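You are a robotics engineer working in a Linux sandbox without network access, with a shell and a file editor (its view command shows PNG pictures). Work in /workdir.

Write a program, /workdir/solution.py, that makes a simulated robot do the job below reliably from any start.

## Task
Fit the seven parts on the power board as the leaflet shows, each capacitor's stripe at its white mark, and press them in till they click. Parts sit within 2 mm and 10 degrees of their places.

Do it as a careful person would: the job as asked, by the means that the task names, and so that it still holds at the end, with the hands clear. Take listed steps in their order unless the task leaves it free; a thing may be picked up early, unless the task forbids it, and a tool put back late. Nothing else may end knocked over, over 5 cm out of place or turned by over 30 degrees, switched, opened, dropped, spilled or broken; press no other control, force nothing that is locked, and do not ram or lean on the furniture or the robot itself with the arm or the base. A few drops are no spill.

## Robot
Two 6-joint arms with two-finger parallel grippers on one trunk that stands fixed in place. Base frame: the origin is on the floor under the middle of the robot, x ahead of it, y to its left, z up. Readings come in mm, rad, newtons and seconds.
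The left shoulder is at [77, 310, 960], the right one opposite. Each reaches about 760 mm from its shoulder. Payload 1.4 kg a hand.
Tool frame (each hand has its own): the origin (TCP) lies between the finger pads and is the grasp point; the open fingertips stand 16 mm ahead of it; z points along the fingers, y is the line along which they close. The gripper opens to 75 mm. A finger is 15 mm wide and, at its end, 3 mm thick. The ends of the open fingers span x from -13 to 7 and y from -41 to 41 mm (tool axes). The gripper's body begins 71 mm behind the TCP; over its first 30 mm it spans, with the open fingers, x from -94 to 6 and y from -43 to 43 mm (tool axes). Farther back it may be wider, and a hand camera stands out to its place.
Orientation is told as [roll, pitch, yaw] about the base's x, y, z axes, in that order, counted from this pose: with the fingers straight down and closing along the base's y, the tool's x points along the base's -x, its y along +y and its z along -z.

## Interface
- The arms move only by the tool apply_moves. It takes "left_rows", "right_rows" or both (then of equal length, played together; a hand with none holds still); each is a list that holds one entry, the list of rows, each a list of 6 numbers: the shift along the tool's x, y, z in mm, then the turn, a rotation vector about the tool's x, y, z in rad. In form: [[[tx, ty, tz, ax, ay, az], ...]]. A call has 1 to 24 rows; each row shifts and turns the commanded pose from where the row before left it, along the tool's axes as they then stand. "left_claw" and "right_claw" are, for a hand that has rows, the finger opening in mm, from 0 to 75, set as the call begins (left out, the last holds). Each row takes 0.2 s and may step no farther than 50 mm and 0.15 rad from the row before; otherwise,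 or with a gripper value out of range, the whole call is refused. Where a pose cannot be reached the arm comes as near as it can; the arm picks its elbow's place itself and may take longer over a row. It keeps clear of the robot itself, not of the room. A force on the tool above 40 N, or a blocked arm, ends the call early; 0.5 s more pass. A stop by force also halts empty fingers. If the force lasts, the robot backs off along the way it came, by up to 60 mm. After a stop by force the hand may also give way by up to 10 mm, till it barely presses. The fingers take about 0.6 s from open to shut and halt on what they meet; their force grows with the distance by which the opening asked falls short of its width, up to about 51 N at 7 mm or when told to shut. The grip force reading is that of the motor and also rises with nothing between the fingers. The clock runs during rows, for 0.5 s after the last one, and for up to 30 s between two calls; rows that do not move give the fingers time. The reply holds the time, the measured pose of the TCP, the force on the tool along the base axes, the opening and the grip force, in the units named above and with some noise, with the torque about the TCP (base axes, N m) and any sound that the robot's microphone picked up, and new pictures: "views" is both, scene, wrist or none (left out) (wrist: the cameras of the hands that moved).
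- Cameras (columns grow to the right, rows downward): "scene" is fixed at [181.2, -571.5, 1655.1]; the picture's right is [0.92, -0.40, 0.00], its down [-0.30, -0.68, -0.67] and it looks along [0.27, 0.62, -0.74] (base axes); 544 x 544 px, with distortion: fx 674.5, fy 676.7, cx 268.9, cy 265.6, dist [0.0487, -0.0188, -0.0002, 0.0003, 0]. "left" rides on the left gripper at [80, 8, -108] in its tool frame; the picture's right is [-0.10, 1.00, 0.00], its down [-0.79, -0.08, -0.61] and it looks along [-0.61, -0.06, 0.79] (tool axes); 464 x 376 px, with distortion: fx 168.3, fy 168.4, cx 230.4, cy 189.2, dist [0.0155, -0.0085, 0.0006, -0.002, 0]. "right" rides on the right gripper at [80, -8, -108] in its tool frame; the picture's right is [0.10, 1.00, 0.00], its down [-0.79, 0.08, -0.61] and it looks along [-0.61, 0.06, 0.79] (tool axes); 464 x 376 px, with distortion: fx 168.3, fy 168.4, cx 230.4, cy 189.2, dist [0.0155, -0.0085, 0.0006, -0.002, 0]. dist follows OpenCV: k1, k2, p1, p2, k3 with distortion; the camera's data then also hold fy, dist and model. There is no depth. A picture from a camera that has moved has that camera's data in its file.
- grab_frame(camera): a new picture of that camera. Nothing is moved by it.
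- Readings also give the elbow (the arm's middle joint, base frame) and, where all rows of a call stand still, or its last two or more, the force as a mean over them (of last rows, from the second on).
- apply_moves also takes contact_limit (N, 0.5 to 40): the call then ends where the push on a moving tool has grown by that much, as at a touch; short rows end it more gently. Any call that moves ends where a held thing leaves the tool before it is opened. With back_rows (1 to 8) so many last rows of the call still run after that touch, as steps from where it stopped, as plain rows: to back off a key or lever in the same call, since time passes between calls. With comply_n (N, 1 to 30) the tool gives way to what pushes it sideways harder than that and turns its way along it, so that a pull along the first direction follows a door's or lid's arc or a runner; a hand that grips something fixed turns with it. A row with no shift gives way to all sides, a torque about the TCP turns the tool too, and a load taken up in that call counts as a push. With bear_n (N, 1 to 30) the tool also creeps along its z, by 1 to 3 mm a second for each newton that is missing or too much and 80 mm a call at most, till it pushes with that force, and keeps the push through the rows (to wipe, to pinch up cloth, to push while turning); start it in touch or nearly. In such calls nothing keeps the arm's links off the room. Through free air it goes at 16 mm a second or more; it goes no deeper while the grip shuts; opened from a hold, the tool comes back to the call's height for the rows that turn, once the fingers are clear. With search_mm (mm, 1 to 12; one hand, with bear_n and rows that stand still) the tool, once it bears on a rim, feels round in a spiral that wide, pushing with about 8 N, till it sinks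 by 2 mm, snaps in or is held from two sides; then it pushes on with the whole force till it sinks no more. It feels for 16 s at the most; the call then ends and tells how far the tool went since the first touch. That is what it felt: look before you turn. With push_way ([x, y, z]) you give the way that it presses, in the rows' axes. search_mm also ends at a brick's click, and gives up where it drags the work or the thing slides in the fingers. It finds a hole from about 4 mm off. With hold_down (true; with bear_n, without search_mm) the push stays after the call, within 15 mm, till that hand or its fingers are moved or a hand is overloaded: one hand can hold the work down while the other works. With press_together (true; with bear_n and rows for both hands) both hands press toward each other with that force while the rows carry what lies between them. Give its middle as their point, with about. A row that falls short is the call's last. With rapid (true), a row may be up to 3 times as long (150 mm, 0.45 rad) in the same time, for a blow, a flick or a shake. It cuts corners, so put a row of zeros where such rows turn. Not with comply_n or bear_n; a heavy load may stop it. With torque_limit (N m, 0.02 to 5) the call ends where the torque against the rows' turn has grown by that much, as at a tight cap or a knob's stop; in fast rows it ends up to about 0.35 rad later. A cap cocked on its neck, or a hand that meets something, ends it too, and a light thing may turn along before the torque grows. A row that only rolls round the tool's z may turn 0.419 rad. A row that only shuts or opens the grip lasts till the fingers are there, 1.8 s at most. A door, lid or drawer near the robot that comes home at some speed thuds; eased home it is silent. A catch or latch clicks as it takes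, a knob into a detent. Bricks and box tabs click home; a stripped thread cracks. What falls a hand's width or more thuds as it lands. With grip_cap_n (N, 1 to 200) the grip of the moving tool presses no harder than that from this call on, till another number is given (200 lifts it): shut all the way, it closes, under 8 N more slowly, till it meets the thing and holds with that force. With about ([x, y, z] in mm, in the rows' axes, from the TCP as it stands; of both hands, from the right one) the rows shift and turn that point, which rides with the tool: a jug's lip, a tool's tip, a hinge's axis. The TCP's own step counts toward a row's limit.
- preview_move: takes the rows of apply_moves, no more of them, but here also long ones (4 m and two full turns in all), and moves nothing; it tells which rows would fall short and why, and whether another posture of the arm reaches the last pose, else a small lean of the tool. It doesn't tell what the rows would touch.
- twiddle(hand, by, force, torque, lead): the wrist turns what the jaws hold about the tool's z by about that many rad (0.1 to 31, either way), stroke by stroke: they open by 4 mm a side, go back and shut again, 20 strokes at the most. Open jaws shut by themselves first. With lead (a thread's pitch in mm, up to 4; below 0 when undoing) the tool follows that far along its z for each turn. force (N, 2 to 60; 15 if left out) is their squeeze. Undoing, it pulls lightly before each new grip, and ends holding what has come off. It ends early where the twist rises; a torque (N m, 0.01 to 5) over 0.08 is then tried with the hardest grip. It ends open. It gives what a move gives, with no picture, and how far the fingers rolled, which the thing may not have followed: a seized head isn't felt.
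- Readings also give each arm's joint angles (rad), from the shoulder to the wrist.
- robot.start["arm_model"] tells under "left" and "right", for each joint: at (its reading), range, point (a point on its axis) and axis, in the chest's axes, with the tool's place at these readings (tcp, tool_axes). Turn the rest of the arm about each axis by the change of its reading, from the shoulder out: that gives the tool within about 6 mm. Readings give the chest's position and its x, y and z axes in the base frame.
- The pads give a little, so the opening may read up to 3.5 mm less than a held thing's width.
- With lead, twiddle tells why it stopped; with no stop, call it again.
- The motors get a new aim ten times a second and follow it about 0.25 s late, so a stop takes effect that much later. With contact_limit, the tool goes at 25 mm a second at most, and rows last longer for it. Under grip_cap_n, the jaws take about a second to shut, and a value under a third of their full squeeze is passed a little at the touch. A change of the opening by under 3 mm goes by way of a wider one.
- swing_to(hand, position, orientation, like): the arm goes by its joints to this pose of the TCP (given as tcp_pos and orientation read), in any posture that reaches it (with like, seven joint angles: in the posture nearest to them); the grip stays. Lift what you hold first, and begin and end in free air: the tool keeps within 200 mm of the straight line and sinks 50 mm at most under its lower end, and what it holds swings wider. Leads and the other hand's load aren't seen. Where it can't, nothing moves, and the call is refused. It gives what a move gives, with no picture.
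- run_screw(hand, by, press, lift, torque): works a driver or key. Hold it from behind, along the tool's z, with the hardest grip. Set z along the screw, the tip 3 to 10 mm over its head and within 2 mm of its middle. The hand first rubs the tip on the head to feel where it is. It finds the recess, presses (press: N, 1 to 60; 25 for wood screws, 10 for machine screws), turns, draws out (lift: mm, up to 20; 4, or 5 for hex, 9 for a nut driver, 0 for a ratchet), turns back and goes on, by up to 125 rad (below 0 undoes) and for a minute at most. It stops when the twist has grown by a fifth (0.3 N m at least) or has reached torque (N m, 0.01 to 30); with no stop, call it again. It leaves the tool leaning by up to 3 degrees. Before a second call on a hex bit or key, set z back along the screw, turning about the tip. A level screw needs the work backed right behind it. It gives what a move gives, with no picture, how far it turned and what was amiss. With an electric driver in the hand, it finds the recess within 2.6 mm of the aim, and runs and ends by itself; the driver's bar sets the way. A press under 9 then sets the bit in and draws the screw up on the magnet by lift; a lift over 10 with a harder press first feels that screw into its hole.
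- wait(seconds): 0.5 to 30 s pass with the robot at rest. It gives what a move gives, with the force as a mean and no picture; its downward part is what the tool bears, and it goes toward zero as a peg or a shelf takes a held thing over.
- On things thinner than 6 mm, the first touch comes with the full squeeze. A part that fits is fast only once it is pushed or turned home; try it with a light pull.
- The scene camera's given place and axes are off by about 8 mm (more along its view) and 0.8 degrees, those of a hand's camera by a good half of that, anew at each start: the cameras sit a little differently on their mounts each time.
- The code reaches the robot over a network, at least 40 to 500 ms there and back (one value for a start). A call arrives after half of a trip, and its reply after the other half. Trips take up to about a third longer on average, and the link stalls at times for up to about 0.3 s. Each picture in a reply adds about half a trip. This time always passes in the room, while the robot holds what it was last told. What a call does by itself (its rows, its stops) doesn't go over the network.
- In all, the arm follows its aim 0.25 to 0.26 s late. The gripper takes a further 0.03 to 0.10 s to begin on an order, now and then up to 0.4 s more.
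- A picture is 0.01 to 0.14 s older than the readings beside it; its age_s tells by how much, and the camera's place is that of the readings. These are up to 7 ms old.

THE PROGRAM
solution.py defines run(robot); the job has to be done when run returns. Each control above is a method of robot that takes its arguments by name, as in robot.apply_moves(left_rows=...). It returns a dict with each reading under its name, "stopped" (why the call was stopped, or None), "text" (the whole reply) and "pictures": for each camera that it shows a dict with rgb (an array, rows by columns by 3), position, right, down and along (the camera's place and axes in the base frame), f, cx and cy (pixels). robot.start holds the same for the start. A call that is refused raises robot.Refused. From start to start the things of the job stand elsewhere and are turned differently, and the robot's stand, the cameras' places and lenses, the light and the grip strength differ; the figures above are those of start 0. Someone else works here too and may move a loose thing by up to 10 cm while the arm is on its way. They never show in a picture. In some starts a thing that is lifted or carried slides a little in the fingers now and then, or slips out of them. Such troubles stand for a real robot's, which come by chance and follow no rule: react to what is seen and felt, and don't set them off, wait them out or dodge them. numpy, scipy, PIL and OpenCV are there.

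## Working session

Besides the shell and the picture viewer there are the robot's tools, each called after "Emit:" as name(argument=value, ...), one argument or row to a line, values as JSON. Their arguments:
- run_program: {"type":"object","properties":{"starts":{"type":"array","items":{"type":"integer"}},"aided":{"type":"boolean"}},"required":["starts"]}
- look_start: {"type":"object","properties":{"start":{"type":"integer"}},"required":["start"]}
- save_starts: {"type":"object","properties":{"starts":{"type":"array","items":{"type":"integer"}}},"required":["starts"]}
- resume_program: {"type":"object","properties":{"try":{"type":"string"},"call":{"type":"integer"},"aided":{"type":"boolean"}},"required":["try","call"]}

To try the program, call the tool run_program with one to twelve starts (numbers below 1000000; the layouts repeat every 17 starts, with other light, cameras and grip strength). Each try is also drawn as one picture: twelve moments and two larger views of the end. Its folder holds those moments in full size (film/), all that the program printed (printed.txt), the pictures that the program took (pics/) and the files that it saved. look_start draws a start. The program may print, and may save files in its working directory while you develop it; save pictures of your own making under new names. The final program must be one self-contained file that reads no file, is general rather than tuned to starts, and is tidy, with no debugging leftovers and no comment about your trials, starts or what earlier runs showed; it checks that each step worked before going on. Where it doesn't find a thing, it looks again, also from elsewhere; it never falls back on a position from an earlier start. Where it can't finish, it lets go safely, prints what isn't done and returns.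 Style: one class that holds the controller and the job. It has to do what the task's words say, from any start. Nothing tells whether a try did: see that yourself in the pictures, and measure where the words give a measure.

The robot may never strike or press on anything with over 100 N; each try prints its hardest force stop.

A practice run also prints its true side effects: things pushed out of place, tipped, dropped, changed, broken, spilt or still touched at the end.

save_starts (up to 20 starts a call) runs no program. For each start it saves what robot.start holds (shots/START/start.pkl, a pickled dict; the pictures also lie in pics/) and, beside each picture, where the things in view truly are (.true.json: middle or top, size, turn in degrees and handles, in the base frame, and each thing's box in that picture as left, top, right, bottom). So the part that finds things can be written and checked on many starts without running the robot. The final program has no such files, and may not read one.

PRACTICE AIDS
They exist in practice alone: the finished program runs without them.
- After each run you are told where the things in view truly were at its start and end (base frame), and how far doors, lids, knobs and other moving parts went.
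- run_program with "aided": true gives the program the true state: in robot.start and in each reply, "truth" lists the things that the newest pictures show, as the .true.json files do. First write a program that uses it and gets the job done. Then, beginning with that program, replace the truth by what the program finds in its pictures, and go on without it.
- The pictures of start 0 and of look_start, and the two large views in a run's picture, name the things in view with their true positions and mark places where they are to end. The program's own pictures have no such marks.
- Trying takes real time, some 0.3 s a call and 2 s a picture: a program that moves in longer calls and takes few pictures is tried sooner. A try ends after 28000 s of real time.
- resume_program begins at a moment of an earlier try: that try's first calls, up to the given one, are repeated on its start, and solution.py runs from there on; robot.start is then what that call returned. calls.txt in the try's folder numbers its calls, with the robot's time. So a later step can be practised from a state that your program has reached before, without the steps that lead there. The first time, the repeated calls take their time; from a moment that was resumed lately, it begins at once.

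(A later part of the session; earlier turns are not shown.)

```bash
cd /workdir && cat src/30_parts.py src/35_grasp.py src/45_map.py
```

```text
# ---------------------------------------------------------------- the parts

# Each material's usual colour, and how much its brightness and its hue vary from face to face.
MATERIALS = dict(black=((0.16, 0.16, 0.18), 0.10, 0.02), blue=((0.16, 0.25, 0.55), 0.12, 0.08),
                 white=((0.75, 0.75, 0.75), 0.18, 0.03), metal=((0.46, 0.46, 0.49), 0.24, 0.06),
                 yellow=((0.68, 0.56, 0.10), 0.16, 0.12), red=((0.6, 0.15, 0.1), 0.12, 0.08),
                 copper=((0.42, 0.22, 0.08), 0.13, 0.07), green=((0.18, 0.36, 0.17), 0.12, 0.07),
                 pink=((0.68, 0.48, 0.55), 0.2, 0.08))
OPPONENT = np.array([[1 / 3, 1 / 3, 1 / 3], [0.5, 0, -0.5], [-0.25, 0.5, -0.25]], np.float32)
PIN_LENGTH = 5.0
FACES, STRIPE = 16, 14


def slab(material, x, y, z):
    low, high = np.array([x, y, z], float).T
    return Record(material=material, axis=None, middle=(low + high) / 2, half=(high - low) / 2)


def rod(material, axis, middle, radius, length, stripe=0.0):
    half = np.full(3, float(radius))
    half[axis] = length / 2
    return Record(material=material, axis=axis, middle=np.array(middle, float), half=half, stripe=stripe)


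def pinch(axis, faces, *patches, force=200):
    """Two faces across an axis, and the ranges along the other two axes where fingers find a hold on them."""
    spots = np.array([spot for patch in patches
                      for spot in itertools.product(*(np.arange(low + 0.5, high) for low, high in patch))])
    return Record(way=np.eye(3)[axis], width=faces[1] - faces[0], force=force,
                  spots=np.insert(spots, axis, np.mean(faces), 1))


def resting_ways(points, middle):
    """The directions in a part that can point up while it lies on a level face."""
    faces = ConvexHull(points - middle).equations
    feet = -faces[:, :3] * faces[:, 3:]
    steady = (feet @ faces[:, :3].T + faces[:, 3]).max(1) < 0.15
    ways = [UP]
    for face in sorted(faces[steady], key=lambda face: -face[3]):
        if all(angle_between(-face[:3], way) > 25 * DEG for way in ways):
            ways.append(-face[:3])
    return np.array(ways)


def flips(centre, *turns):
    """Turns of a part about a point in it, each given as degrees about its x, y and z."""
    return [pose(None, centre) @ pose(rot_x(x * DEG) @ rot_y(y * DEG) @ rot_z(z * DEG)) @ inv(pose(None, centre))
            for x, y, z in turns]


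def make_kind(name, solids, pins, bodies, pinches, twins, half_turn=False):
    """A part in its own frame: the origin is the middle of its seat and the axes are the board's.

    solids are what is seen of it, bodies the simpler shapes that bound it, pinches where it can be gripped,
    twins the turns after which it looks much the same."""
    solids = solids + [rod("metal", 2, (x, y, -2.2), 0.55, 4.4) for x, y in pins]
    tips = np.array([(x, y, -PIN_LENGTH) for x, y in pins])
    points = [tips]
    for body in bodies:
        surface = box_points(body.half, 5.5)
        if body.axis is not None:
            across = [k for k in range(3) if k != body.axis]
            surface[:, across] /= np.maximum(norm(surface[:, across], axis=1) / body.half[across[0]], 1)[:, None]
        points.append(surface + body.middle)
    points = np.vstack(points)
    low, high = points[len(tips):].min(0), points[len(tips):].max(0)
    middle = (low + high) / 2
    materials = ["white" if face >= STRIPE else solid.material for solid in solids for face in range(FACES)]
    shades = [MATERIALS[material] for material in materials]
    return Record(name=name, solids=solids, tips=tips, bodies=bodies, points=points, half_turn=half_turn,
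                  pinches=pinches, twins=twins,
                  middle=middle, half=(high - low) / 2, height=high[2], radius=norm(points - middle, axis=1).max(),
                  round=len(bodies) == 1 and bodies[0].axis is not None, rests=resting_ways(points, middle),
                  materials=np.array([list(MATERIALS).index(material) for material in materials]),
                  colours=np.array([colour for colour, _, _ in shades]) @ OPPONENT.T,
                  spreads=np.array([(light, hue, hue * 0.6) for _, light, hue in shades]))


def capacitor(name, material, radius, height, pitch):
    can = rod(material, 2, (0, 0, height / 2), radius, height, stripe=31.5 * DEG)
    return make_kind(name, [can, rod("metal", 2, (0, 0, height - 0.4), 0.7 * radius, 1.0)],
                     [(0, -pitch / 2), (0, pitch / 2)], [can], [pinch(0, (-radius, radius), ((-2, 2), (0, height)))],
                     flips(can.middle, (0, 180, 0), *((0, 0, spin) for spin in range(60, 360, 60))))


def barrel_jack():
    body, nose = slab("black", (-11, 7), (-6.4, 6.4), (0, 11)), rod("metal", 0, (9, 0, 5.9), 4.5, 4)
    solids = [body, nose, rod("black", 0, (10.6, 0, 5.9), 2.75, 1.0), slab("metal", (-8.5, -6.2), (-6.6, 6.6), (3.1, 11.2)),
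              slab("metal", (-0.5, 3.5), (-1, 1), (10, 11.1))]
    pins = [(-7.4, 0), (2.6, 0), (-2.4, -4.5)]
    return make_kind("barrel jack", solids, pins, [body, nose],
                     [pinch(0, (-11, 11), ((-3, 3), (2, 10))), pinch(1, (-6.5, 6.5), ((-11, 7), (0, 11))),
                      pinch(2, (-PIN_LENGTH, 11), *(((x - 1.5, x + 1.4), (y - 1.5, y + 1.4)) for x, y in pins), force=12)],
                     flips((0, 0, 5.7), (90, 0, 0), (180, 0, 0), (270, 0, 0), (0, 0, 180)))


def ring_choke():
    base = slab("black", (-11, 11), (-7, 7), (0, 3))
    solids = [base]
    for angle in np.arange(14) * 360 / 14:
        wound = abs(math.sin(angle * DEG)) > 0.3
        x, z = 7.1 * math.sin(angle * DEG), 13.6 + 7.1 * math.cos(angle * DEG)
        solids.append(rod("copper" if wound else "green", 1, (x, 0, z), 3.1, 8 if wound else 5.8))
    return make_kind("ring choke", solids, [(-7.5, 0), (7.5, 0)], [base, rod("copper", 1, (0, 0, 13.6), 10.4, 10)],
                     [pinch(0, (-10.7, 10.7), ((-5, 5), (11.3, 15.3)), ((-7, 7), (0, 3))),
                      pinch(1, (-5, 5), ((-7, 7), (6, 21)))], flips((0, 0, 12), (0, 180, 0)), half_turn=True)


def transformer():
    base, core = slab("black", (-13, 13), (-13, 13), (0, 3.9)), slab("black", (-14.9, 14.9), (-5.9, 5.9), (3.9, 25.1))
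    winding = slab("yellow", (-9.6, 9.6), (-11.2, 11.2), (5.5, 21.2))
    solids = [base, core, winding, slab("yellow", (-15.1, 15.1), (-4.3, 4.3), (5.8, 25.3)),
              rod("red", 2, (0, -8.2, 21.3), 2.3, 0.8)]
    return make_kind("transformer", solids, [(-4, 10), (4, 10), (-9, -10), (9, -10)], [base, core, winding],
                     [pinch(0, (-15, 15), ((-6, 6), (4, 25))), pinch(1, (-11.5, 11.5), ((-9, 9), (6, 21)))],
                     flips((0, 0, 12), (0, 0, 180)))


def heat_sink():
    chip = slab("black", (-5.1, 5.1), (-7.3, -2.6), (0, 13.5))
    solids = [slab("metal", (-12, 12), (-2.6, 0.5), (0, 27.3)), chip, slab("metal", (-5.1, 5.1), (-3.6, -2.6), (13.5, 20.4)),
              rod("black", 1, (0, -4.7, 17.1), 2.55, 2)]
    solids += [slab("metal", (x - 0.7, x + 0.7), (0.5, 7.4), (0, 27.3)) for x in np.linspace(-11.3, 11.3, 6)]
    return make_kind("heat sink", solids, [(-9, -1.2), (9, -1.2), (0, -5.7)],
                     [slab("metal", (-12, 12), (-2.6, 7.4), (0, 27.3)), chip],
                     [pinch(0, (-12, 12), ((-2.7, 7.3), (0, 27))), pinch(1, (-7.5, 7.5), ((-5, 5), (0, 13)))],
                     flips((0, 2.4, 13.5), (180, 0, 0), (0, 180, 0), (0, 0, 180)))


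JACK, CHOKE, TRANSFORMER, HEAT_SINK = barrel_jack(), ring_choke(), transformer(), heat_sink()
SMALL_CAP = capacitor("small capacitor", "blue", 6.5, 21.2, 5)
LARGE_CAP = capacitor("large capacitor", "black", 11, 31.5, 10)
# The leaflet's steps: what goes where on the board.
LEAFLET = [(JACK, (52.4, -28)), (CHOKE, (-43, -26)), (SMALL_CAP, (44, 29)), (SMALL_CAP, (44, 2)),
           (TRANSFORMER, (0, 20)), (HEAT_SINK, (3, -26.3)), (LARGE_CAP, (-44, 20))]


def part_distance(kind, points):
    """Distance of points, given in the part's frame, from its body."""
    nearest = np.inf
    for body in kind.bodies:
        local, half = points - body.middle, body.half
        if body.axis is not None:
            across = [k for k in range(3) if k != body.axis]
            local = np.stack([norm(local[..., across], axis=-1), local[..., body.axis]], -1)
            half = half[[across[0], body.axis]]
        nearest = np.minimum(nearest, box_distance(local, half))
    return nearest


def grown(kind, margin):
    """A part's bodies with a margin all round."""
    return [Record(axis=body.axis, middle=body.middle, half=body.half + margin, stripe=0) for body in kind.bodies]


def fixture(frame, half):
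    return Record(pose=frame, back=inv(frame), half=np.array(half, float))


# ---------------------------------------------------------------- grasps

GRASP = np.dtype([("tool", float, (4, 4)), ("width", float), ("area", float), ("centre", float, 3)])
APPROACH_ROOM, RELEASE_ROOM = 14.0, 8.0
BODY_MARGIN, HANDS_MARGIN = 7.0, 18.0
STAND_OFF, HOVER = 34.0, 45.0
PASSING, LAYING_DOWN, PAIRS = 1.5, 11.5, 24000
SETBACKS = 8
SIDES = np.array([unit(way) for way in itertools.product((-2, -1, 0, 1, 2), repeat=3) if 2 in np.abs(way)])


def grasps_of(kind):
    """The ways to grip a part: the tool's pose in its frame, the opening, the area held and that area's centre."""
    found = []
    for hold, side, angle in itertools.product(kind.pinches, (1, -1), range(0, 360, 15)):
        across, along = side * hold.way, turn(hold.way * angle * DEG) @ np.roll(hold.way, 1)
        axes, middle = np.c_[np.cross(across, along), across, along], hold.spots.mean(0)
        spots, points = (hold.spots - middle) @ axes, (kind.points - middle) @ axes
        wider = points[abs(points[:, 1]) > hold.width / 2 + 0.7]
        x, z = (grid.reshape(-1, 1) for grid in np.meshgrid(np.arange(-15.5, 18, 1.5), np.arange(-27, 0.1, 1.5)))
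        held = pad_share(spots[:, 0] - x, spots[:, 2] - z)
        free = (off_pad(wider[:, 0] - x, wider[:, 2] - z) > 1.5).all(1)
        for k in np.flatnonzero(free & (held.sum(1) > max(14, kind.radius - 2))):
            found.append((pose(axes, middle + axes @ (x[k, 0], 0, z[k, 0])), hold.width, held[k].sum(),
                          held[k] @ hold.spots / held[k].sum()))
    return np.array(found, GRASP)


def spun(grasps, angles):
    """The grasps, turned about the part's own axis by each of the angles."""
    result = np.tile(grasps, (len(angles), 1))
    for row, angle in zip(result, angles):
        row["tool"], row["centre"] = pose(rot_z(angle)) @ row["tool"], row["centre"] @ rot_z(angle).T
    return result.ravel()


def pinch_of(kind, grip):
    return max(kind.pinches, key=lambda hold: abs(hold.way @ grip[1, :3]))


def grasp_of(kind, grip):
    """The grasp that a part's pose in the hand amounts to."""
    hold = pinch_of(kind, grip)
    x, _, z = carry(grip, hold.spots).T
    held = pad_share(x, z) + 1e-6
    return np.array((inv(grip), hold.width, held.sum(), held @ hold.spots / held.sum()), GRASP)


def centred(kind, grip):
    """A part's pose in the hand, once the fingers have brought it to their middle and squared it up."""
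    way, centre = pinch_of(kind, grip).way, grasp_of(kind, grip)["centre"]
    if kind.round:
        way, centre = grip[1, :3] * (1, 1, 0), centre * UP
    way, centre = grip[:3, :3] @ way, carry(grip, centre)
    return pose(turn_between(way, (0, np.sign(way[1]), 0)), centre * (1, 0, 1)) @ pose(None, -centre) @ grip


def followed(kind, tool, old, new):
    """A tool's pose, moved along with a part from old to new; a round part's spin doesn't count."""
    if kind.round:
        new = pose(turn_between(old[:3, 2], new[:3, 2]) @ old[:3, :3], new[:3, 3])
    return new @ inv(old) @ tool


def passing_costs(hand, give, takes, eye):
    """Rates the other hand's grasps on a part that hand holds by the grasp give; inf where the hands would meet.

    eye is the place of the other hand's camera on its tool: it should see the part, and not against the hand."""
    costs, width = np.full(len(takes), np.inf), round(float(give["width"]))
    for opening in np.unique(takes["width"]):
        some, opening = np.flatnonzero(takes["width"] == opening), round(opening)
        across = inv(give["tool"]) @ takes["tool"][some]
        giving, taking = (hand, width, RELEASE_ROOM / 2), (OTHER[hand], opening, APPROACH_ROOM / 2 - 2)
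        tips = finger_points(*taking[1:]).reshape(4, 4, -1, 3)[::3, ::2, -5:].reshape(-1, 3)
        clear = finger_distance(carry(across, tips), *giving[1:]).min(1) > 2
        some, across, gaps = some[clear], across[clear], []
        for frames, one, two in ((across, taking, giving), (inv(across), giving, taking)):
            fingers, body = carry(frames, finger_points(*one[1:])), carry(frames, body_points(*one[:2]))
            gaps += [finger_distance(fingers, *two[1:]),
                     body_distance(np.hstack([fingers[:, ::5], body]), *two[:2]) - HANDS_MARGIN]
        gaps = np.hstack(gaps).min(1)
        centre = carry(inv(give["tool"]), takes["centre"][some])
        ray = centre - carry(across, eye[None])[:, 0]
        sight = centre[:, None] + ray[:, None] * np.r_[-0.7:-0.05:0.05, 0.15:1:0.1][:, None]
        blocked = np.clip(1 - hand_distance(sight, hand, width) / 8, 0, 1)
        costs[some] = (np.where(gaps > 2, 9 / np.maximum(gaps, 1), np.inf)
                       + 2 * blocked[:, :13].max(1) + 0.7 * blocked[:, 13:].max(1))
    return costs


# ---------------------------------------------------------------- maps of the table

HOLDER, BLOCKS, UNSEEN = ("holder", "tabs"), ("left block", "right block"), "unseen parts"
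BACKDROPS = HOLDER + ("leaflet",)
MAP_STEP = 2.0
MAP_X, MAP_Y = np.arange(170, 860, MAP_STEP), np.arange(-520, 520, MAP_STEP)


def ramp(values, low, high):
    return np.clip((values - low) / (high - low), 0, 1)


def white_of(rgb, usual):
    """The pixel values that white would have, judged by the pink of the blocks; usual if they aren't in view."""
    small = cv2.resize(rgb, None, fx=0.5, fy=0.5, interpolation=cv2.INTER_AREA)
    r, g, b = np.log(small + 4.0).transpose(2, 0, 1)
    pink = ((r + b) / 2 - g > 0.12) & (abs(r - b - 0.15) < 0.5) & (g > 4.1)
    pixels = small[cv2.erode(pink.astype(np.uint8), np.ones((3, 3))) > 0].astype(float)
    if len(pixels) < 40:
        return usual
    return np.median(pixels[pixels[:, 1] >= np.median(pixels[:, 1])], 0) / MATERIALS["pink"][0]


def hues(rgb):
    """Brightness, green over red and blue over green of each pixel of a balanced picture."""
    r, g, b = np.log(np.maximum(rgb, 0) + 0.02).transpose(2, 0, 1)
    return rgb.mean(2), g - r, b - g


def teal_share(rgb):
    light, green, blue = hues(rgb)
    return (ramp(green, 0.1, 0.2) * ramp(blue, -0.2, -0.1) * ramp(blue - 0.15 * green, 0.34, 0.24)
            * ramp(light, 0.05, 0.1))


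def pink_share(rgb):
    light, green, blue = hues(rgb)
    return ramp(green, -0.12, -0.2) * ramp(blue, -0.08, 0.0) * ramp(blue, 0.45, 0.35) * ramp(light, 0.12, 0.2)


def bare_share(rgb, at_block_side):
    """Tells bare table and blocks from parts, which mirror them in duller and darker colours."""
    light, green, blue = hues(rgb)
    table = ramp(green - np.interp(light, (0.2, 0.42), (0.48, 0.07)), -0.06, 0.06) * ramp(abs(blue - 0.14), 0.14, 0.08)
    top = ramp(abs(green + 0.34), 0.1, 0.06) * ramp(abs(blue - 0.13), 0.09, 0.06) * ramp(light, 0.2, 0.27)
    side = ramp(green, -0.09, -0.15) * ramp(abs(blue - 0.16), 0.13, 0.09) * ramp(light, 0.07, 0.11)
    return np.maximum(table, np.where(at_block_side, side, top))


def board_share(rgb):
    _, green, blue = hues(rgb)
    return ramp(green, 0.05, 0.15) * ramp(blue, -0.1, -0.2)


def paper_share(rgb):
    light, green, blue = hues(rgb)
    return ramp(light, 0.36, 0.48) * ramp(abs(green), 0.2, 0.12) * ramp(abs(blue), 0.25, 0.15)


def mean_seen(maps):
    return (np.nansum(maps, 0) / np.maximum(np.isfinite(maps).sum(0), 1)).astype(np.float32)


def best_box(evidence, length, width, yaws, rims=(10, 10, 10)):
    """The rectangle of a map that holds the most evidence against that on its rims (front, back, ends).

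    Gives its contrast and its pose, whose y runs along its length."""
    def mean_over(image, along, across, offset=0.0):
        size = round(along / MAP_STEP / 2) * 2 + 1, round(across / MAP_STEP / 2) * 2 + 1
        total = cv2.boxFilter(image, -1, size[::-1], normalize=False, borderType=cv2.BORDER_CONSTANT)
        return np.roll(total, -round(offset / MAP_STEP), 1), size[0] * size[1]

    front, back, ends = rims
    middle, best = np.array([len(MAP_X) - 1, len(MAP_Y) - 1]) / 2, (-1.0, None)
    for yaw in yaws:
        spin = rot_z(yaw)[:2, :2]
        warp = np.c_[spin, middle - spin @ (middle + (100, 0))]
        turned = cv2.warpAffine(evidence, warp, (len(MAP_X) + 200, len(MAP_Y)), flags=cv2.INTER_LINEAR | cv2.WARP_INVERSE_MAP)
        inner, cells = mean_over(turned, length, width)
        outer, more = mean_over(turned, length + 2 * ends, width + front + back, (back - front) / 2)
        score = inner / cells - (outer - inner) / (more - cells)
        row, column = np.unravel_index(score.argmax(), score.shape)
        if score.max() > best[0]:
            x, y = warp @ (column, row, 1) * MAP_STEP + (MAP_X[0], MAP_Y[0])
            best = (score.max(), pose(rot_z(yaw), (x, y, TABLE_Z)))
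    return best


def map_points(height=TABLE_Z):
    x, y = np.meshgrid(MAP_X, MAP_Y)
    return np.dstack([x, y, np.full(x.shape, height)])
```

```bash
cd /workdir && cat src/40_fit.py
```

```text
# ---------------------------------------------------------------- drawing a part and fitting it to pictures

NOISE = np.array([0.06, 0.035, 0.025], np.float32)
PICTURE_BLUR = 0.85
EVIDENCE = 0.15
SCAN_STEP = 1.4
SURE = 250.0


def ray_ways(rays, camera):
    r = camera[..., None, None, :3, :3].astype(np.float32)
    return [rays[..., 0] * r[..., k, 0] + rays[..., 1] * r[..., k, 1] + r[..., k, 2] for k in range(3)]


def cast(solids, rays, camera):
    """Depth and face number where each ray meets the solids; camera, or a stack of them, is given in their frame."""
    way = ray_ways(rays, camera)
    per = [1 / np.where(abs(w) < 1e-6, np.float32(1e-6), w) for w in way]
    span = [abs(p) for p in per]
    depth, label = np.full(way[0].shape, np.inf, np.float32), np.full(way[0].shape, -1, np.int16)
    for number, solid in enumerate(solids):
        offset = np.moveaxis(np.float32(solid.middle - camera[..., None, None, :3, 3]), -1, 0)
        half = solid.half.tolist()
        axes = range(3) if solid.axis is None else [solid.axis]
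        enter = [offset[k] * per[k] - half[k] * span[k] for k in axes]
        leave = [near + 2 * half[k] * span[k] for near, k in zip(enter, axes)]
        if solid.axis is not None:
            i, j = (k for k in range(3) if k != solid.axis)
            square = way[i] * way[i] + way[j] * way[j] + 1e-9
            aside = way[i] * offset[j] - way[j] * offset[i]
            inside = half[i] ** 2 * square - aside * aside
            middle, chord = (way[i] * offset[i] + way[j] * offset[j]) / square, np.sqrt(abs(inside)) / square
            chord = np.copysign(chord, inside)
            enter.append(middle - chord)
            leave.append(middle + chord)
        near = functools.reduce(np.maximum, enter)
        hit = (near < functools.reduce(np.minimum, leave)) & (near < depth) & (near > 0)
        face = (near == enter[1])[hit].astype(np.int16)
        if solid.axis is None:
            face[(near == enter[2])[hit]] = 2
        elif half[i] > 4:
            face += face * (3 * np.clip(aside[hit] / np.sqrt(square[hit]) / half[i] + 1, 0, 1.99)).astype(np.int16)
            if solid.stripe:
                x, y, z = ((near * way[k] - offset[k])[hit] for k in range(3))
                striped = (y * math.tan(solid.stripe) < -abs(x)) & (z > 0.01 - half[2])
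                face[striped] = STRIPE + (face[striped] > 0)
        depth[hit], label[hit] = near[hit], face + number * FACES
    return depth, label


def finger_depth(rays, camera, opening, grow):
    """Depth at which rays meet the fingers, grown by a margin; camera is given in the tool's frame."""
    way, depth = np.stack(ray_ways(rays, camera)), np.full(rays.shape[:2], np.inf, np.float32)
    for side, (thick, slope, front) in itertools.product((1, -1), ((4.9, 0.16, TIP_Z), (2.5, 0.42, -5))):
        planes = np.array([(1, 0, 0, FLAT_X), (0, 0, 1, front), (0, 0, -1, 100), (-0.72, 0, 0.69, 14.6),
                           (0, -side, 0, -opening / 2), (0, side, slope, opening / 2 + thick)])
        planes[:, 3] += grow * np.array([1, 1, 1, 1, 0.3, 1])
        rate = np.tensordot(planes[:, :3].astype(np.float32), way, 1)
        reach = np.float32(planes[:, 3] - planes[:, :3] @ camera[:3, 3])[:, None, None] / (rate + 1e-9)
        near, far = np.where(rate < 0, reach, 0).max(0), np.where(rate < 0, np.inf, reach).min(0)
        depth = np.where(near < far, np.minimum(depth, near), depth)
    return depth


def spread_over(image, known, sigma=1.5):
    """Fills in an image from its known pixels."""
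    total = weight = 0
    known = known.astype(np.float32)
    for scale, share in ((1, 1), (2.5, 1e-2), (8, 1e-4)):
        total = total + share * blur(image * known[..., None], sigma * scale)
        weight = weight + share * blur(known, sigma * scale)
    return (total + 1e-9 * image) / (weight[..., None] + 1e-9)


def ray_grid(half, f, factor=1):
    steps = ((np.arange((2 * half + 1) * factor) + 0.5) / factor - 0.5 - half) / f
    return np.dstack(np.meshgrid(steps, steps)).astype(np.float32)


def make_shot(view, camera, centre, radius, step):
    """What a camera at the same place would show that looks straight at a ball, with pixels of at least step mm."""
    local = (centre - camera[:3, 3]) @ camera[:3, :3]
    turned = pose(turn_between(UP, local))
    grain = norm(local) / view.lens.f * max(local[2] / norm(local), 0.4) ** 1.5
    step = max(step, 0.9 * grain)
    half, f = math.ceil(radius / step) + 2, norm(local) / step
    rays = ray_grid(half, f)
    pixels = project(view.lens, inv(turned), np.dstack([rays, np.ones(rays.shape[:2])])).reshape(rays.shape)
    smooth = 0.5 * math.sqrt(max((step / grain) ** 2 - 1, 0.1))
    rgb = cv2.remap(blur(balanced(view), smooth), pixels.astype(np.float32), None, cv2.INTER_CUBIC)
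    return Record(view=view, camera=camera @ turned, turned=turned, f=f, half=half, step=step, rays=rays,
                  fine=ray_grid(half, f, 2), rgb=rgb, image=rgb @ OPPONENT.T, ground=None, weight=min(step / grain, 1.5),
                  blur=math.hypot(PICTURE_BLUR, smooth) * grain / step, slip=0.7, shifted=np.zeros(3),
                  cover=np.full(rays.shape[:2], np.inf, np.float32), usable=in_picture(view.lens, pixels, 1))


def ground_of(shot, known):
    """What a shot would show without the things in it, given the pixels that show bare ground."""
    filled = np.where(known[..., None], shot.image, spread_over(shot.image, known))
    return cv2.medianBlur(filled.astype(np.float32), 5)


def misfit(difference, spread=NOISE):
    return np.log1p(((difference / spread) ** 2).sum(-1) / 6)


def scan(kind, turns, shots, centre, offsets):
    """Rates a part in each of the turns with its middle at centre plus each of the offsets. More is better."""
    frames = np.array([pose(rotation, centre - rotation @ kind.middle) for rotation in turns])
    used, total = np.unique(kind.materials), 0
    for shot in shots:
        gains = []
        for colour, light, hue in (list(MATERIALS.values())[number] for number in used):
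            spread = np.hypot(NOISE, (light, hue, 0.6 * hue))
            gains.append(misfit(shot.image - shot.ground) - misfit(shot.image - OPPONENT @ colour, spread) - 0.15)
        gains = np.clip(gains, -1, 1).astype(np.float32) * (shot.usable & (shot.cover == np.inf))
        size = min(math.ceil(kind.radius / shot.step), shot.half)
        label = cast(kind.solids, ray_grid(size, shot.f), inv(frames) @ shot.camera)[1]
        drawn = np.where(label < 0, -1, kind.materials[label])[:, None] == used[:, None, None]
        local = (centre + offsets - shot.camera[:3, 3]) @ shot.camera[:3, :3]
        moves = np.rint(local[..., :2] / local[..., 2:] * shot.f).astype(int)
        reach = abs(moves).max()
        rim = reach + size - shot.half
        gains = np.pad(gains, ((0, 0), (rim, rim), (rim, rim))) if rim >= 0 else gains[:, -rim:rim, -rim:rim]
        windows = np.lib.stride_tricks.sliding_window_view(gains, drawn.shape[1:]).reshape((2 * reach + 1) ** 2, -1)
        scores = drawn.reshape(len(frames), -1).astype(np.float32) @ windows.T
        cells = (moves[..., 1] + reach) * (2 * reach + 1) + moves[..., 0] + reach
        total = total + shot.step ** 2 * np.take_along_axis(scores, np.broadcast_to(cells, (len(frames), cells.shape[-1])), 1)
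    return total / len(shots)


def compare(kind, frame, shot, soften=0.0, slopes=True):
    """Draws a part into a shot with the colours that fit best. Gives the cost and its normal equations."""
    depth, label = cast(kind.solids, shot.fine, inv(frame) @ shot.camera)
    size = len(shot.rays)
    result = Record(cost=0.0, normal=np.zeros((6, 6)), pull=np.zeros(6), area=0, miss=1.0)
    present = np.bincount(label.ravel() + 1, minlength=1) > 0
    present[0] = True
    faces = np.flatnonzero(present[1:])
    if not len(faces):
        return result
    pixel = (np.arange(2 * size)[:, None] // 2 * size + np.arange(2 * size) // 2) * (len(faces) + 1)
    shares = np.bincount((pixel + np.cumsum(present)[label + 1] - 1).ravel(), minlength=size * size * (len(faces) + 1))
    shares = blur(shares.reshape(size, size, -1).astype(np.float32) / 4, math.hypot(shot.blur, soften))
    behind, shares = shares[..., :1], shares[..., 1:]
    depth = np.minimum(np.minimum(depth[::2, ::2], depth[1::2, 1::2]), np.minimum(depth[::2, 1::2], depth[1::2, ::2]))
    hidden = (shot.cover < depth) | (shot.cover < np.inf) & (behind[..., 0] > 0.1)
    usable = blur((shot.usable & ~hidden).astype(np.float32), 0.5 + soften) > 0.85
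    ground = shot.ground
    if ground is None:
        known = (behind[..., 0] > 0.98) & usable
        ground = np.where(known[..., None], shot.image, spread_over(shot.image, known))
    image, ground = (blur(a, soften) if soften else a for a in (shot.image, ground))
    near = usable & (behind[..., 0] < 0.99)
    if near.sum() < 10:
        return result
    share, wanted = shares[near], (image - behind * ground)[near]
    usual, stiff = kind.colours[faces], (6 + share.sum(0)[:, None] / 4) * (NOISE / kind.spreads[faces]) ** 2
    weight = np.ones(len(share), np.float32)
    for _ in range(2):
        gram, target = share.T @ (share * weight[:, None]), (share * weight[:, None]).T @ wanted
        systems = gram + stiff.T[:, :, None] * np.eye(len(faces))
        colours = np.linalg.solve(systems, (target + stiff * usual).T[..., None])[..., 0].T.astype(np.float32)
        miss = (wanted - share @ colours) / NOISE
        weight = 1 / (1 + (miss ** 2).sum(1) / 6)
    odd_colours = (stiff * ((colours - usual) / NOISE) ** 2).sum()
    result.cost = shot.weight * (6 * (-np.log(weight) - misfit((image - ground)[near])).sum() + odd_colours)
    result.area, result.miss = near.sum(), float(-np.log(weight).mean())
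    result.drawn = (shares @ colours + behind * ground, usable)  #DBG
    if slopes:
        gy, gx = ((a - b * ground)[near] * (shot.f / NOISE)
                  for a, b in zip(np.gradient(shares @ colours, axis=(0, 1)), np.gradient(1 - behind, axis=(0, 1))))
        solid = depth < np.inf
        z = (blur(np.where(solid, depth, 0), 1.0 + soften) / (blur(solid.astype(np.float32), 1.0 + soften) + 1e-12))[near]
        z = np.maximum(z, 20)[:, None]
        x, y = shot.rays[near].T[..., None]
        push = np.stack([gx / z, gy / z, -(gx * x + gy * y) / z], -1) @ shot.camera[:3, :3].T
        lever = carry(shot.camera, np.c_[x * z, y * z, z]) - carry(frame, kind.middle)
        slope = -np.concatenate([push, np.cross(lever[:, None], push)], -1)
        for k in range(3):
            weighted = slope[:, k] * weight[:, None]
            shared = share.T @ weighted
            result.normal += shot.weight * (slope[:, k].T @ weighted - shared.T @ np.linalg.solve(systems[k], shared))
            result.pull += shot.weight * weighted.T @ miss[:, k]
    return result


def nudged(kind, frame, step):
    """A part's pose after a small shift and a turn about its middle, both along the world's axes."""
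    middle = carry(frame, kind.middle)
    return pose(None, middle + step[:3]) @ pose(turn(step[3:])) @ pose(None, -middle) @ frame


def apart(kind, frame, other):
    """The step that takes a part from the pose other to the pose frame."""
    return np.r_[carry(frame, kind.middle) - carry(other, kind.middle), turn_of(frame[:3, :3] @ other[:3, :3].T)]


def trusting(*spreads):
    return np.diag(1 / np.square(spreads))


def refine(kind, frame, shots, prior, softens):
    """Fits a part's pose to shots, each of which may be off by its slip.

    prior tells, for a pose, the step by which it is off from what is expected and the information on that."""
    slips = np.array([shot.shifted for shot in shots])
    stiff = np.repeat([1 / shot.slip ** 2 for shot in shots], 3)
    for soften in softens:
        off, trust = prior(frame)
        normal, pull = np.diag(np.r_[[0.03] * 3, [6.0] * 3, stiff]), np.r_[-trust @ off, -stiff * slips.ravel()]
        normal[:6, :6] += trust
        for number, shot in enumerate(shots):
            fit = compare(kind, pose(None, slips[number]) @ frame, shot, soften)
            spread = np.c_[np.eye(6), np.kron(np.eye(len(shots))[number], np.eye(6, 3))]
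            normal += EVIDENCE / (1 + soften ** 2) * spread.T @ fit.normal @ spread
            pull += EVIDENCE / (1 + soften ** 2) * spread.T @ fit.pull
        step = np.linalg.solve(normal, pull)
        step *= 1.25 / max(1, norm(step[:3]) / 3, norm(step[3:6]) / 0.25)
        frame, slips = nudged(kind, frame, step[:6]), slips + step[6:].reshape(-1, 3)
    fits = [compare(kind, pose(None, slip) @ frame, shot, slopes=False) for slip, shot in zip(slips, shots)]
    (off, trust), area = prior(frame), sum(fit.area for fit in fits)
    return Record(kind=kind, pose=frame, slips=slips, spread=inv(normal)[:6, :6], area=area,
                  cost=EVIDENCE * sum(fit.cost for fit in fits) + off @ trust @ off + stiff @ slips.ravel() ** 2,
                  miss=sum(fit.miss * fit.area for fit in fits) / area if area else 9.0)


def resting(kind, frame):
    """The turn about a level axis by which a part is off from lying flat, and the heights it could lie at."""
    up = frame[2, :3]
    way = kind.rests[(kind.rests @ up).argmax()]
    if kind.round and abs(way[2]) < 0.5:
        way = unit(up * (1, 1, 0))
    above = ((kind.middle - kind.points) @ way).max()
    heights = [TABLE_Z + above, BLOCK_Z + above] + [BLOCK_Z + kind.middle[2]] * bool(way[2] > 0.99)
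    return turn_of(turn_between(UP, frame[:3, :3] @ way)), np.array(heights)


def lying_prior(kind, tilt, drop):
    """Expects a part to lie flat on the table or on a block, but gives way where it plainly doesn't."""
    def prior(frame):
        lean, heights = resting(kind, frame)
        gaps = carry(frame, kind.middle)[2] - heights
        off = np.r_[0, 0, gaps[abs(gaps).argmin()], lean]
        lean_spread, drop_spread = math.hypot(tilt, norm(lean) / 4), math.hypot(drop, off[2] / 3)
        return off, trusting(1e3, 1e3, drop_spread, lean_spread, lean_spread, 1e3)
    return prior


def holding_prior(kind, grip, slide, tilt, spin):
    """Expects a part near a pose in the hand; the fingers leave it free to slide and tilt between them."""
    spread = np.diag(np.square([slide, 0.6, slide, 0.012, tilt, 0.012]))
    spread[3:, 3:] += kind.round * spin ** 2 * np.outer(grip[:3, 2], grip[:3, 2])
    trust = inv(spread)
    return lambda frame: (apart(kind, frame, grip), trust)


def distinct(fits, count):
    """The best of the fits that differ from each other."""
    kept = []
    for fit in sorted(fits, key=lambda fit: fit.cost):
        if len(kept) < count and not any(alike(fit, other) for other in kept):
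            kept.append(fit)
    return kept


def alike(fit, other, angle=27 * DEG):
    if fit.kind is not other.kind:
        return False
    steps = [apart(fit.kind, fit.pose @ pose(rot_z(spin)), other.pose) for spin in (0, math.pi)[:1 + fit.kind.half_turn]]
    return any(norm(step[:3]) < 7 and norm(step[3:]) < angle for step in steps)


def weigh(part, fits):
    """Gives the best of the fits, and keeps all that come near it as the ways in which the part may be turned."""
    fits = distinct(fits, 6)
    best = fits[0]
    part.ways = [Record(turn=inv(best.pose) @ fit.pose, cost=fit.cost - best.cost)
                 for fit in fits if fit.kind is best.kind and fit.cost < best.cost + SURE]
    return best


def lined_up(kind, frame, shot, reach):
    """The shift across a shot's line of sight, by up to reach, at which a part fits it best."""
    steps = np.linspace(-reach, reach, 5)
    moves = [shot.camera[:3, :2] @ step for step in itertools.product(steps, steps) if norm(step) < 1.2 * reach]
    return min(moves, key=lambda move: (move @ move) / shot.slip ** 2
               + EVIDENCE * compare(kind, pose(None, move) @ frame, shot, 1.0, slopes=False).cost)


def lying_guesses(kind, shots, centre, reach, count):
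    """The likeliest ways in which a part of this kind lies near centre."""
    ways = list(kind.rests)
    if kind.round:
        ways = [UP, -UP] + [rot_z(spin * DEG) @ (1, 0, 0) for spin in range(0, 360, 60)]
    turns = np.array([rot_z(yaw * DEG) @ turn_between(way, UP) for way in ways for yaw in range(0, 360, 20)])
    steps = np.arange(-reach, reach + 0.1, SCAN_STEP)
    level = np.array([(x, y, 0) for x in steps for y in steps if math.hypot(x, y) <= reach])
    heights = np.repeat([resting(kind, pose(rotation))[1][[0, 1, -1]] for rotation in turns[::18]], 18, 0)
    heights[:, 2] = np.where(heights[:, 2] == heights[:, 1], heights[:, :2].mean(1), heights[:, 2])
    offsets = (level + (heights - centre[2])[..., None, None] * UP).reshape(len(turns), -1, 3)
    scores = scan(kind, turns, shots, centre, offsets)
    return distinct([Record(kind=kind, cost=-row.max(), pose=pose(rotation, centre + moves[row.argmax()] - rotation @ kind.middle))
                     for rotation, moves, row in zip(turns, offsets, scores) if row.max() > max(0.6 * scores.max(), 5)], count)
```

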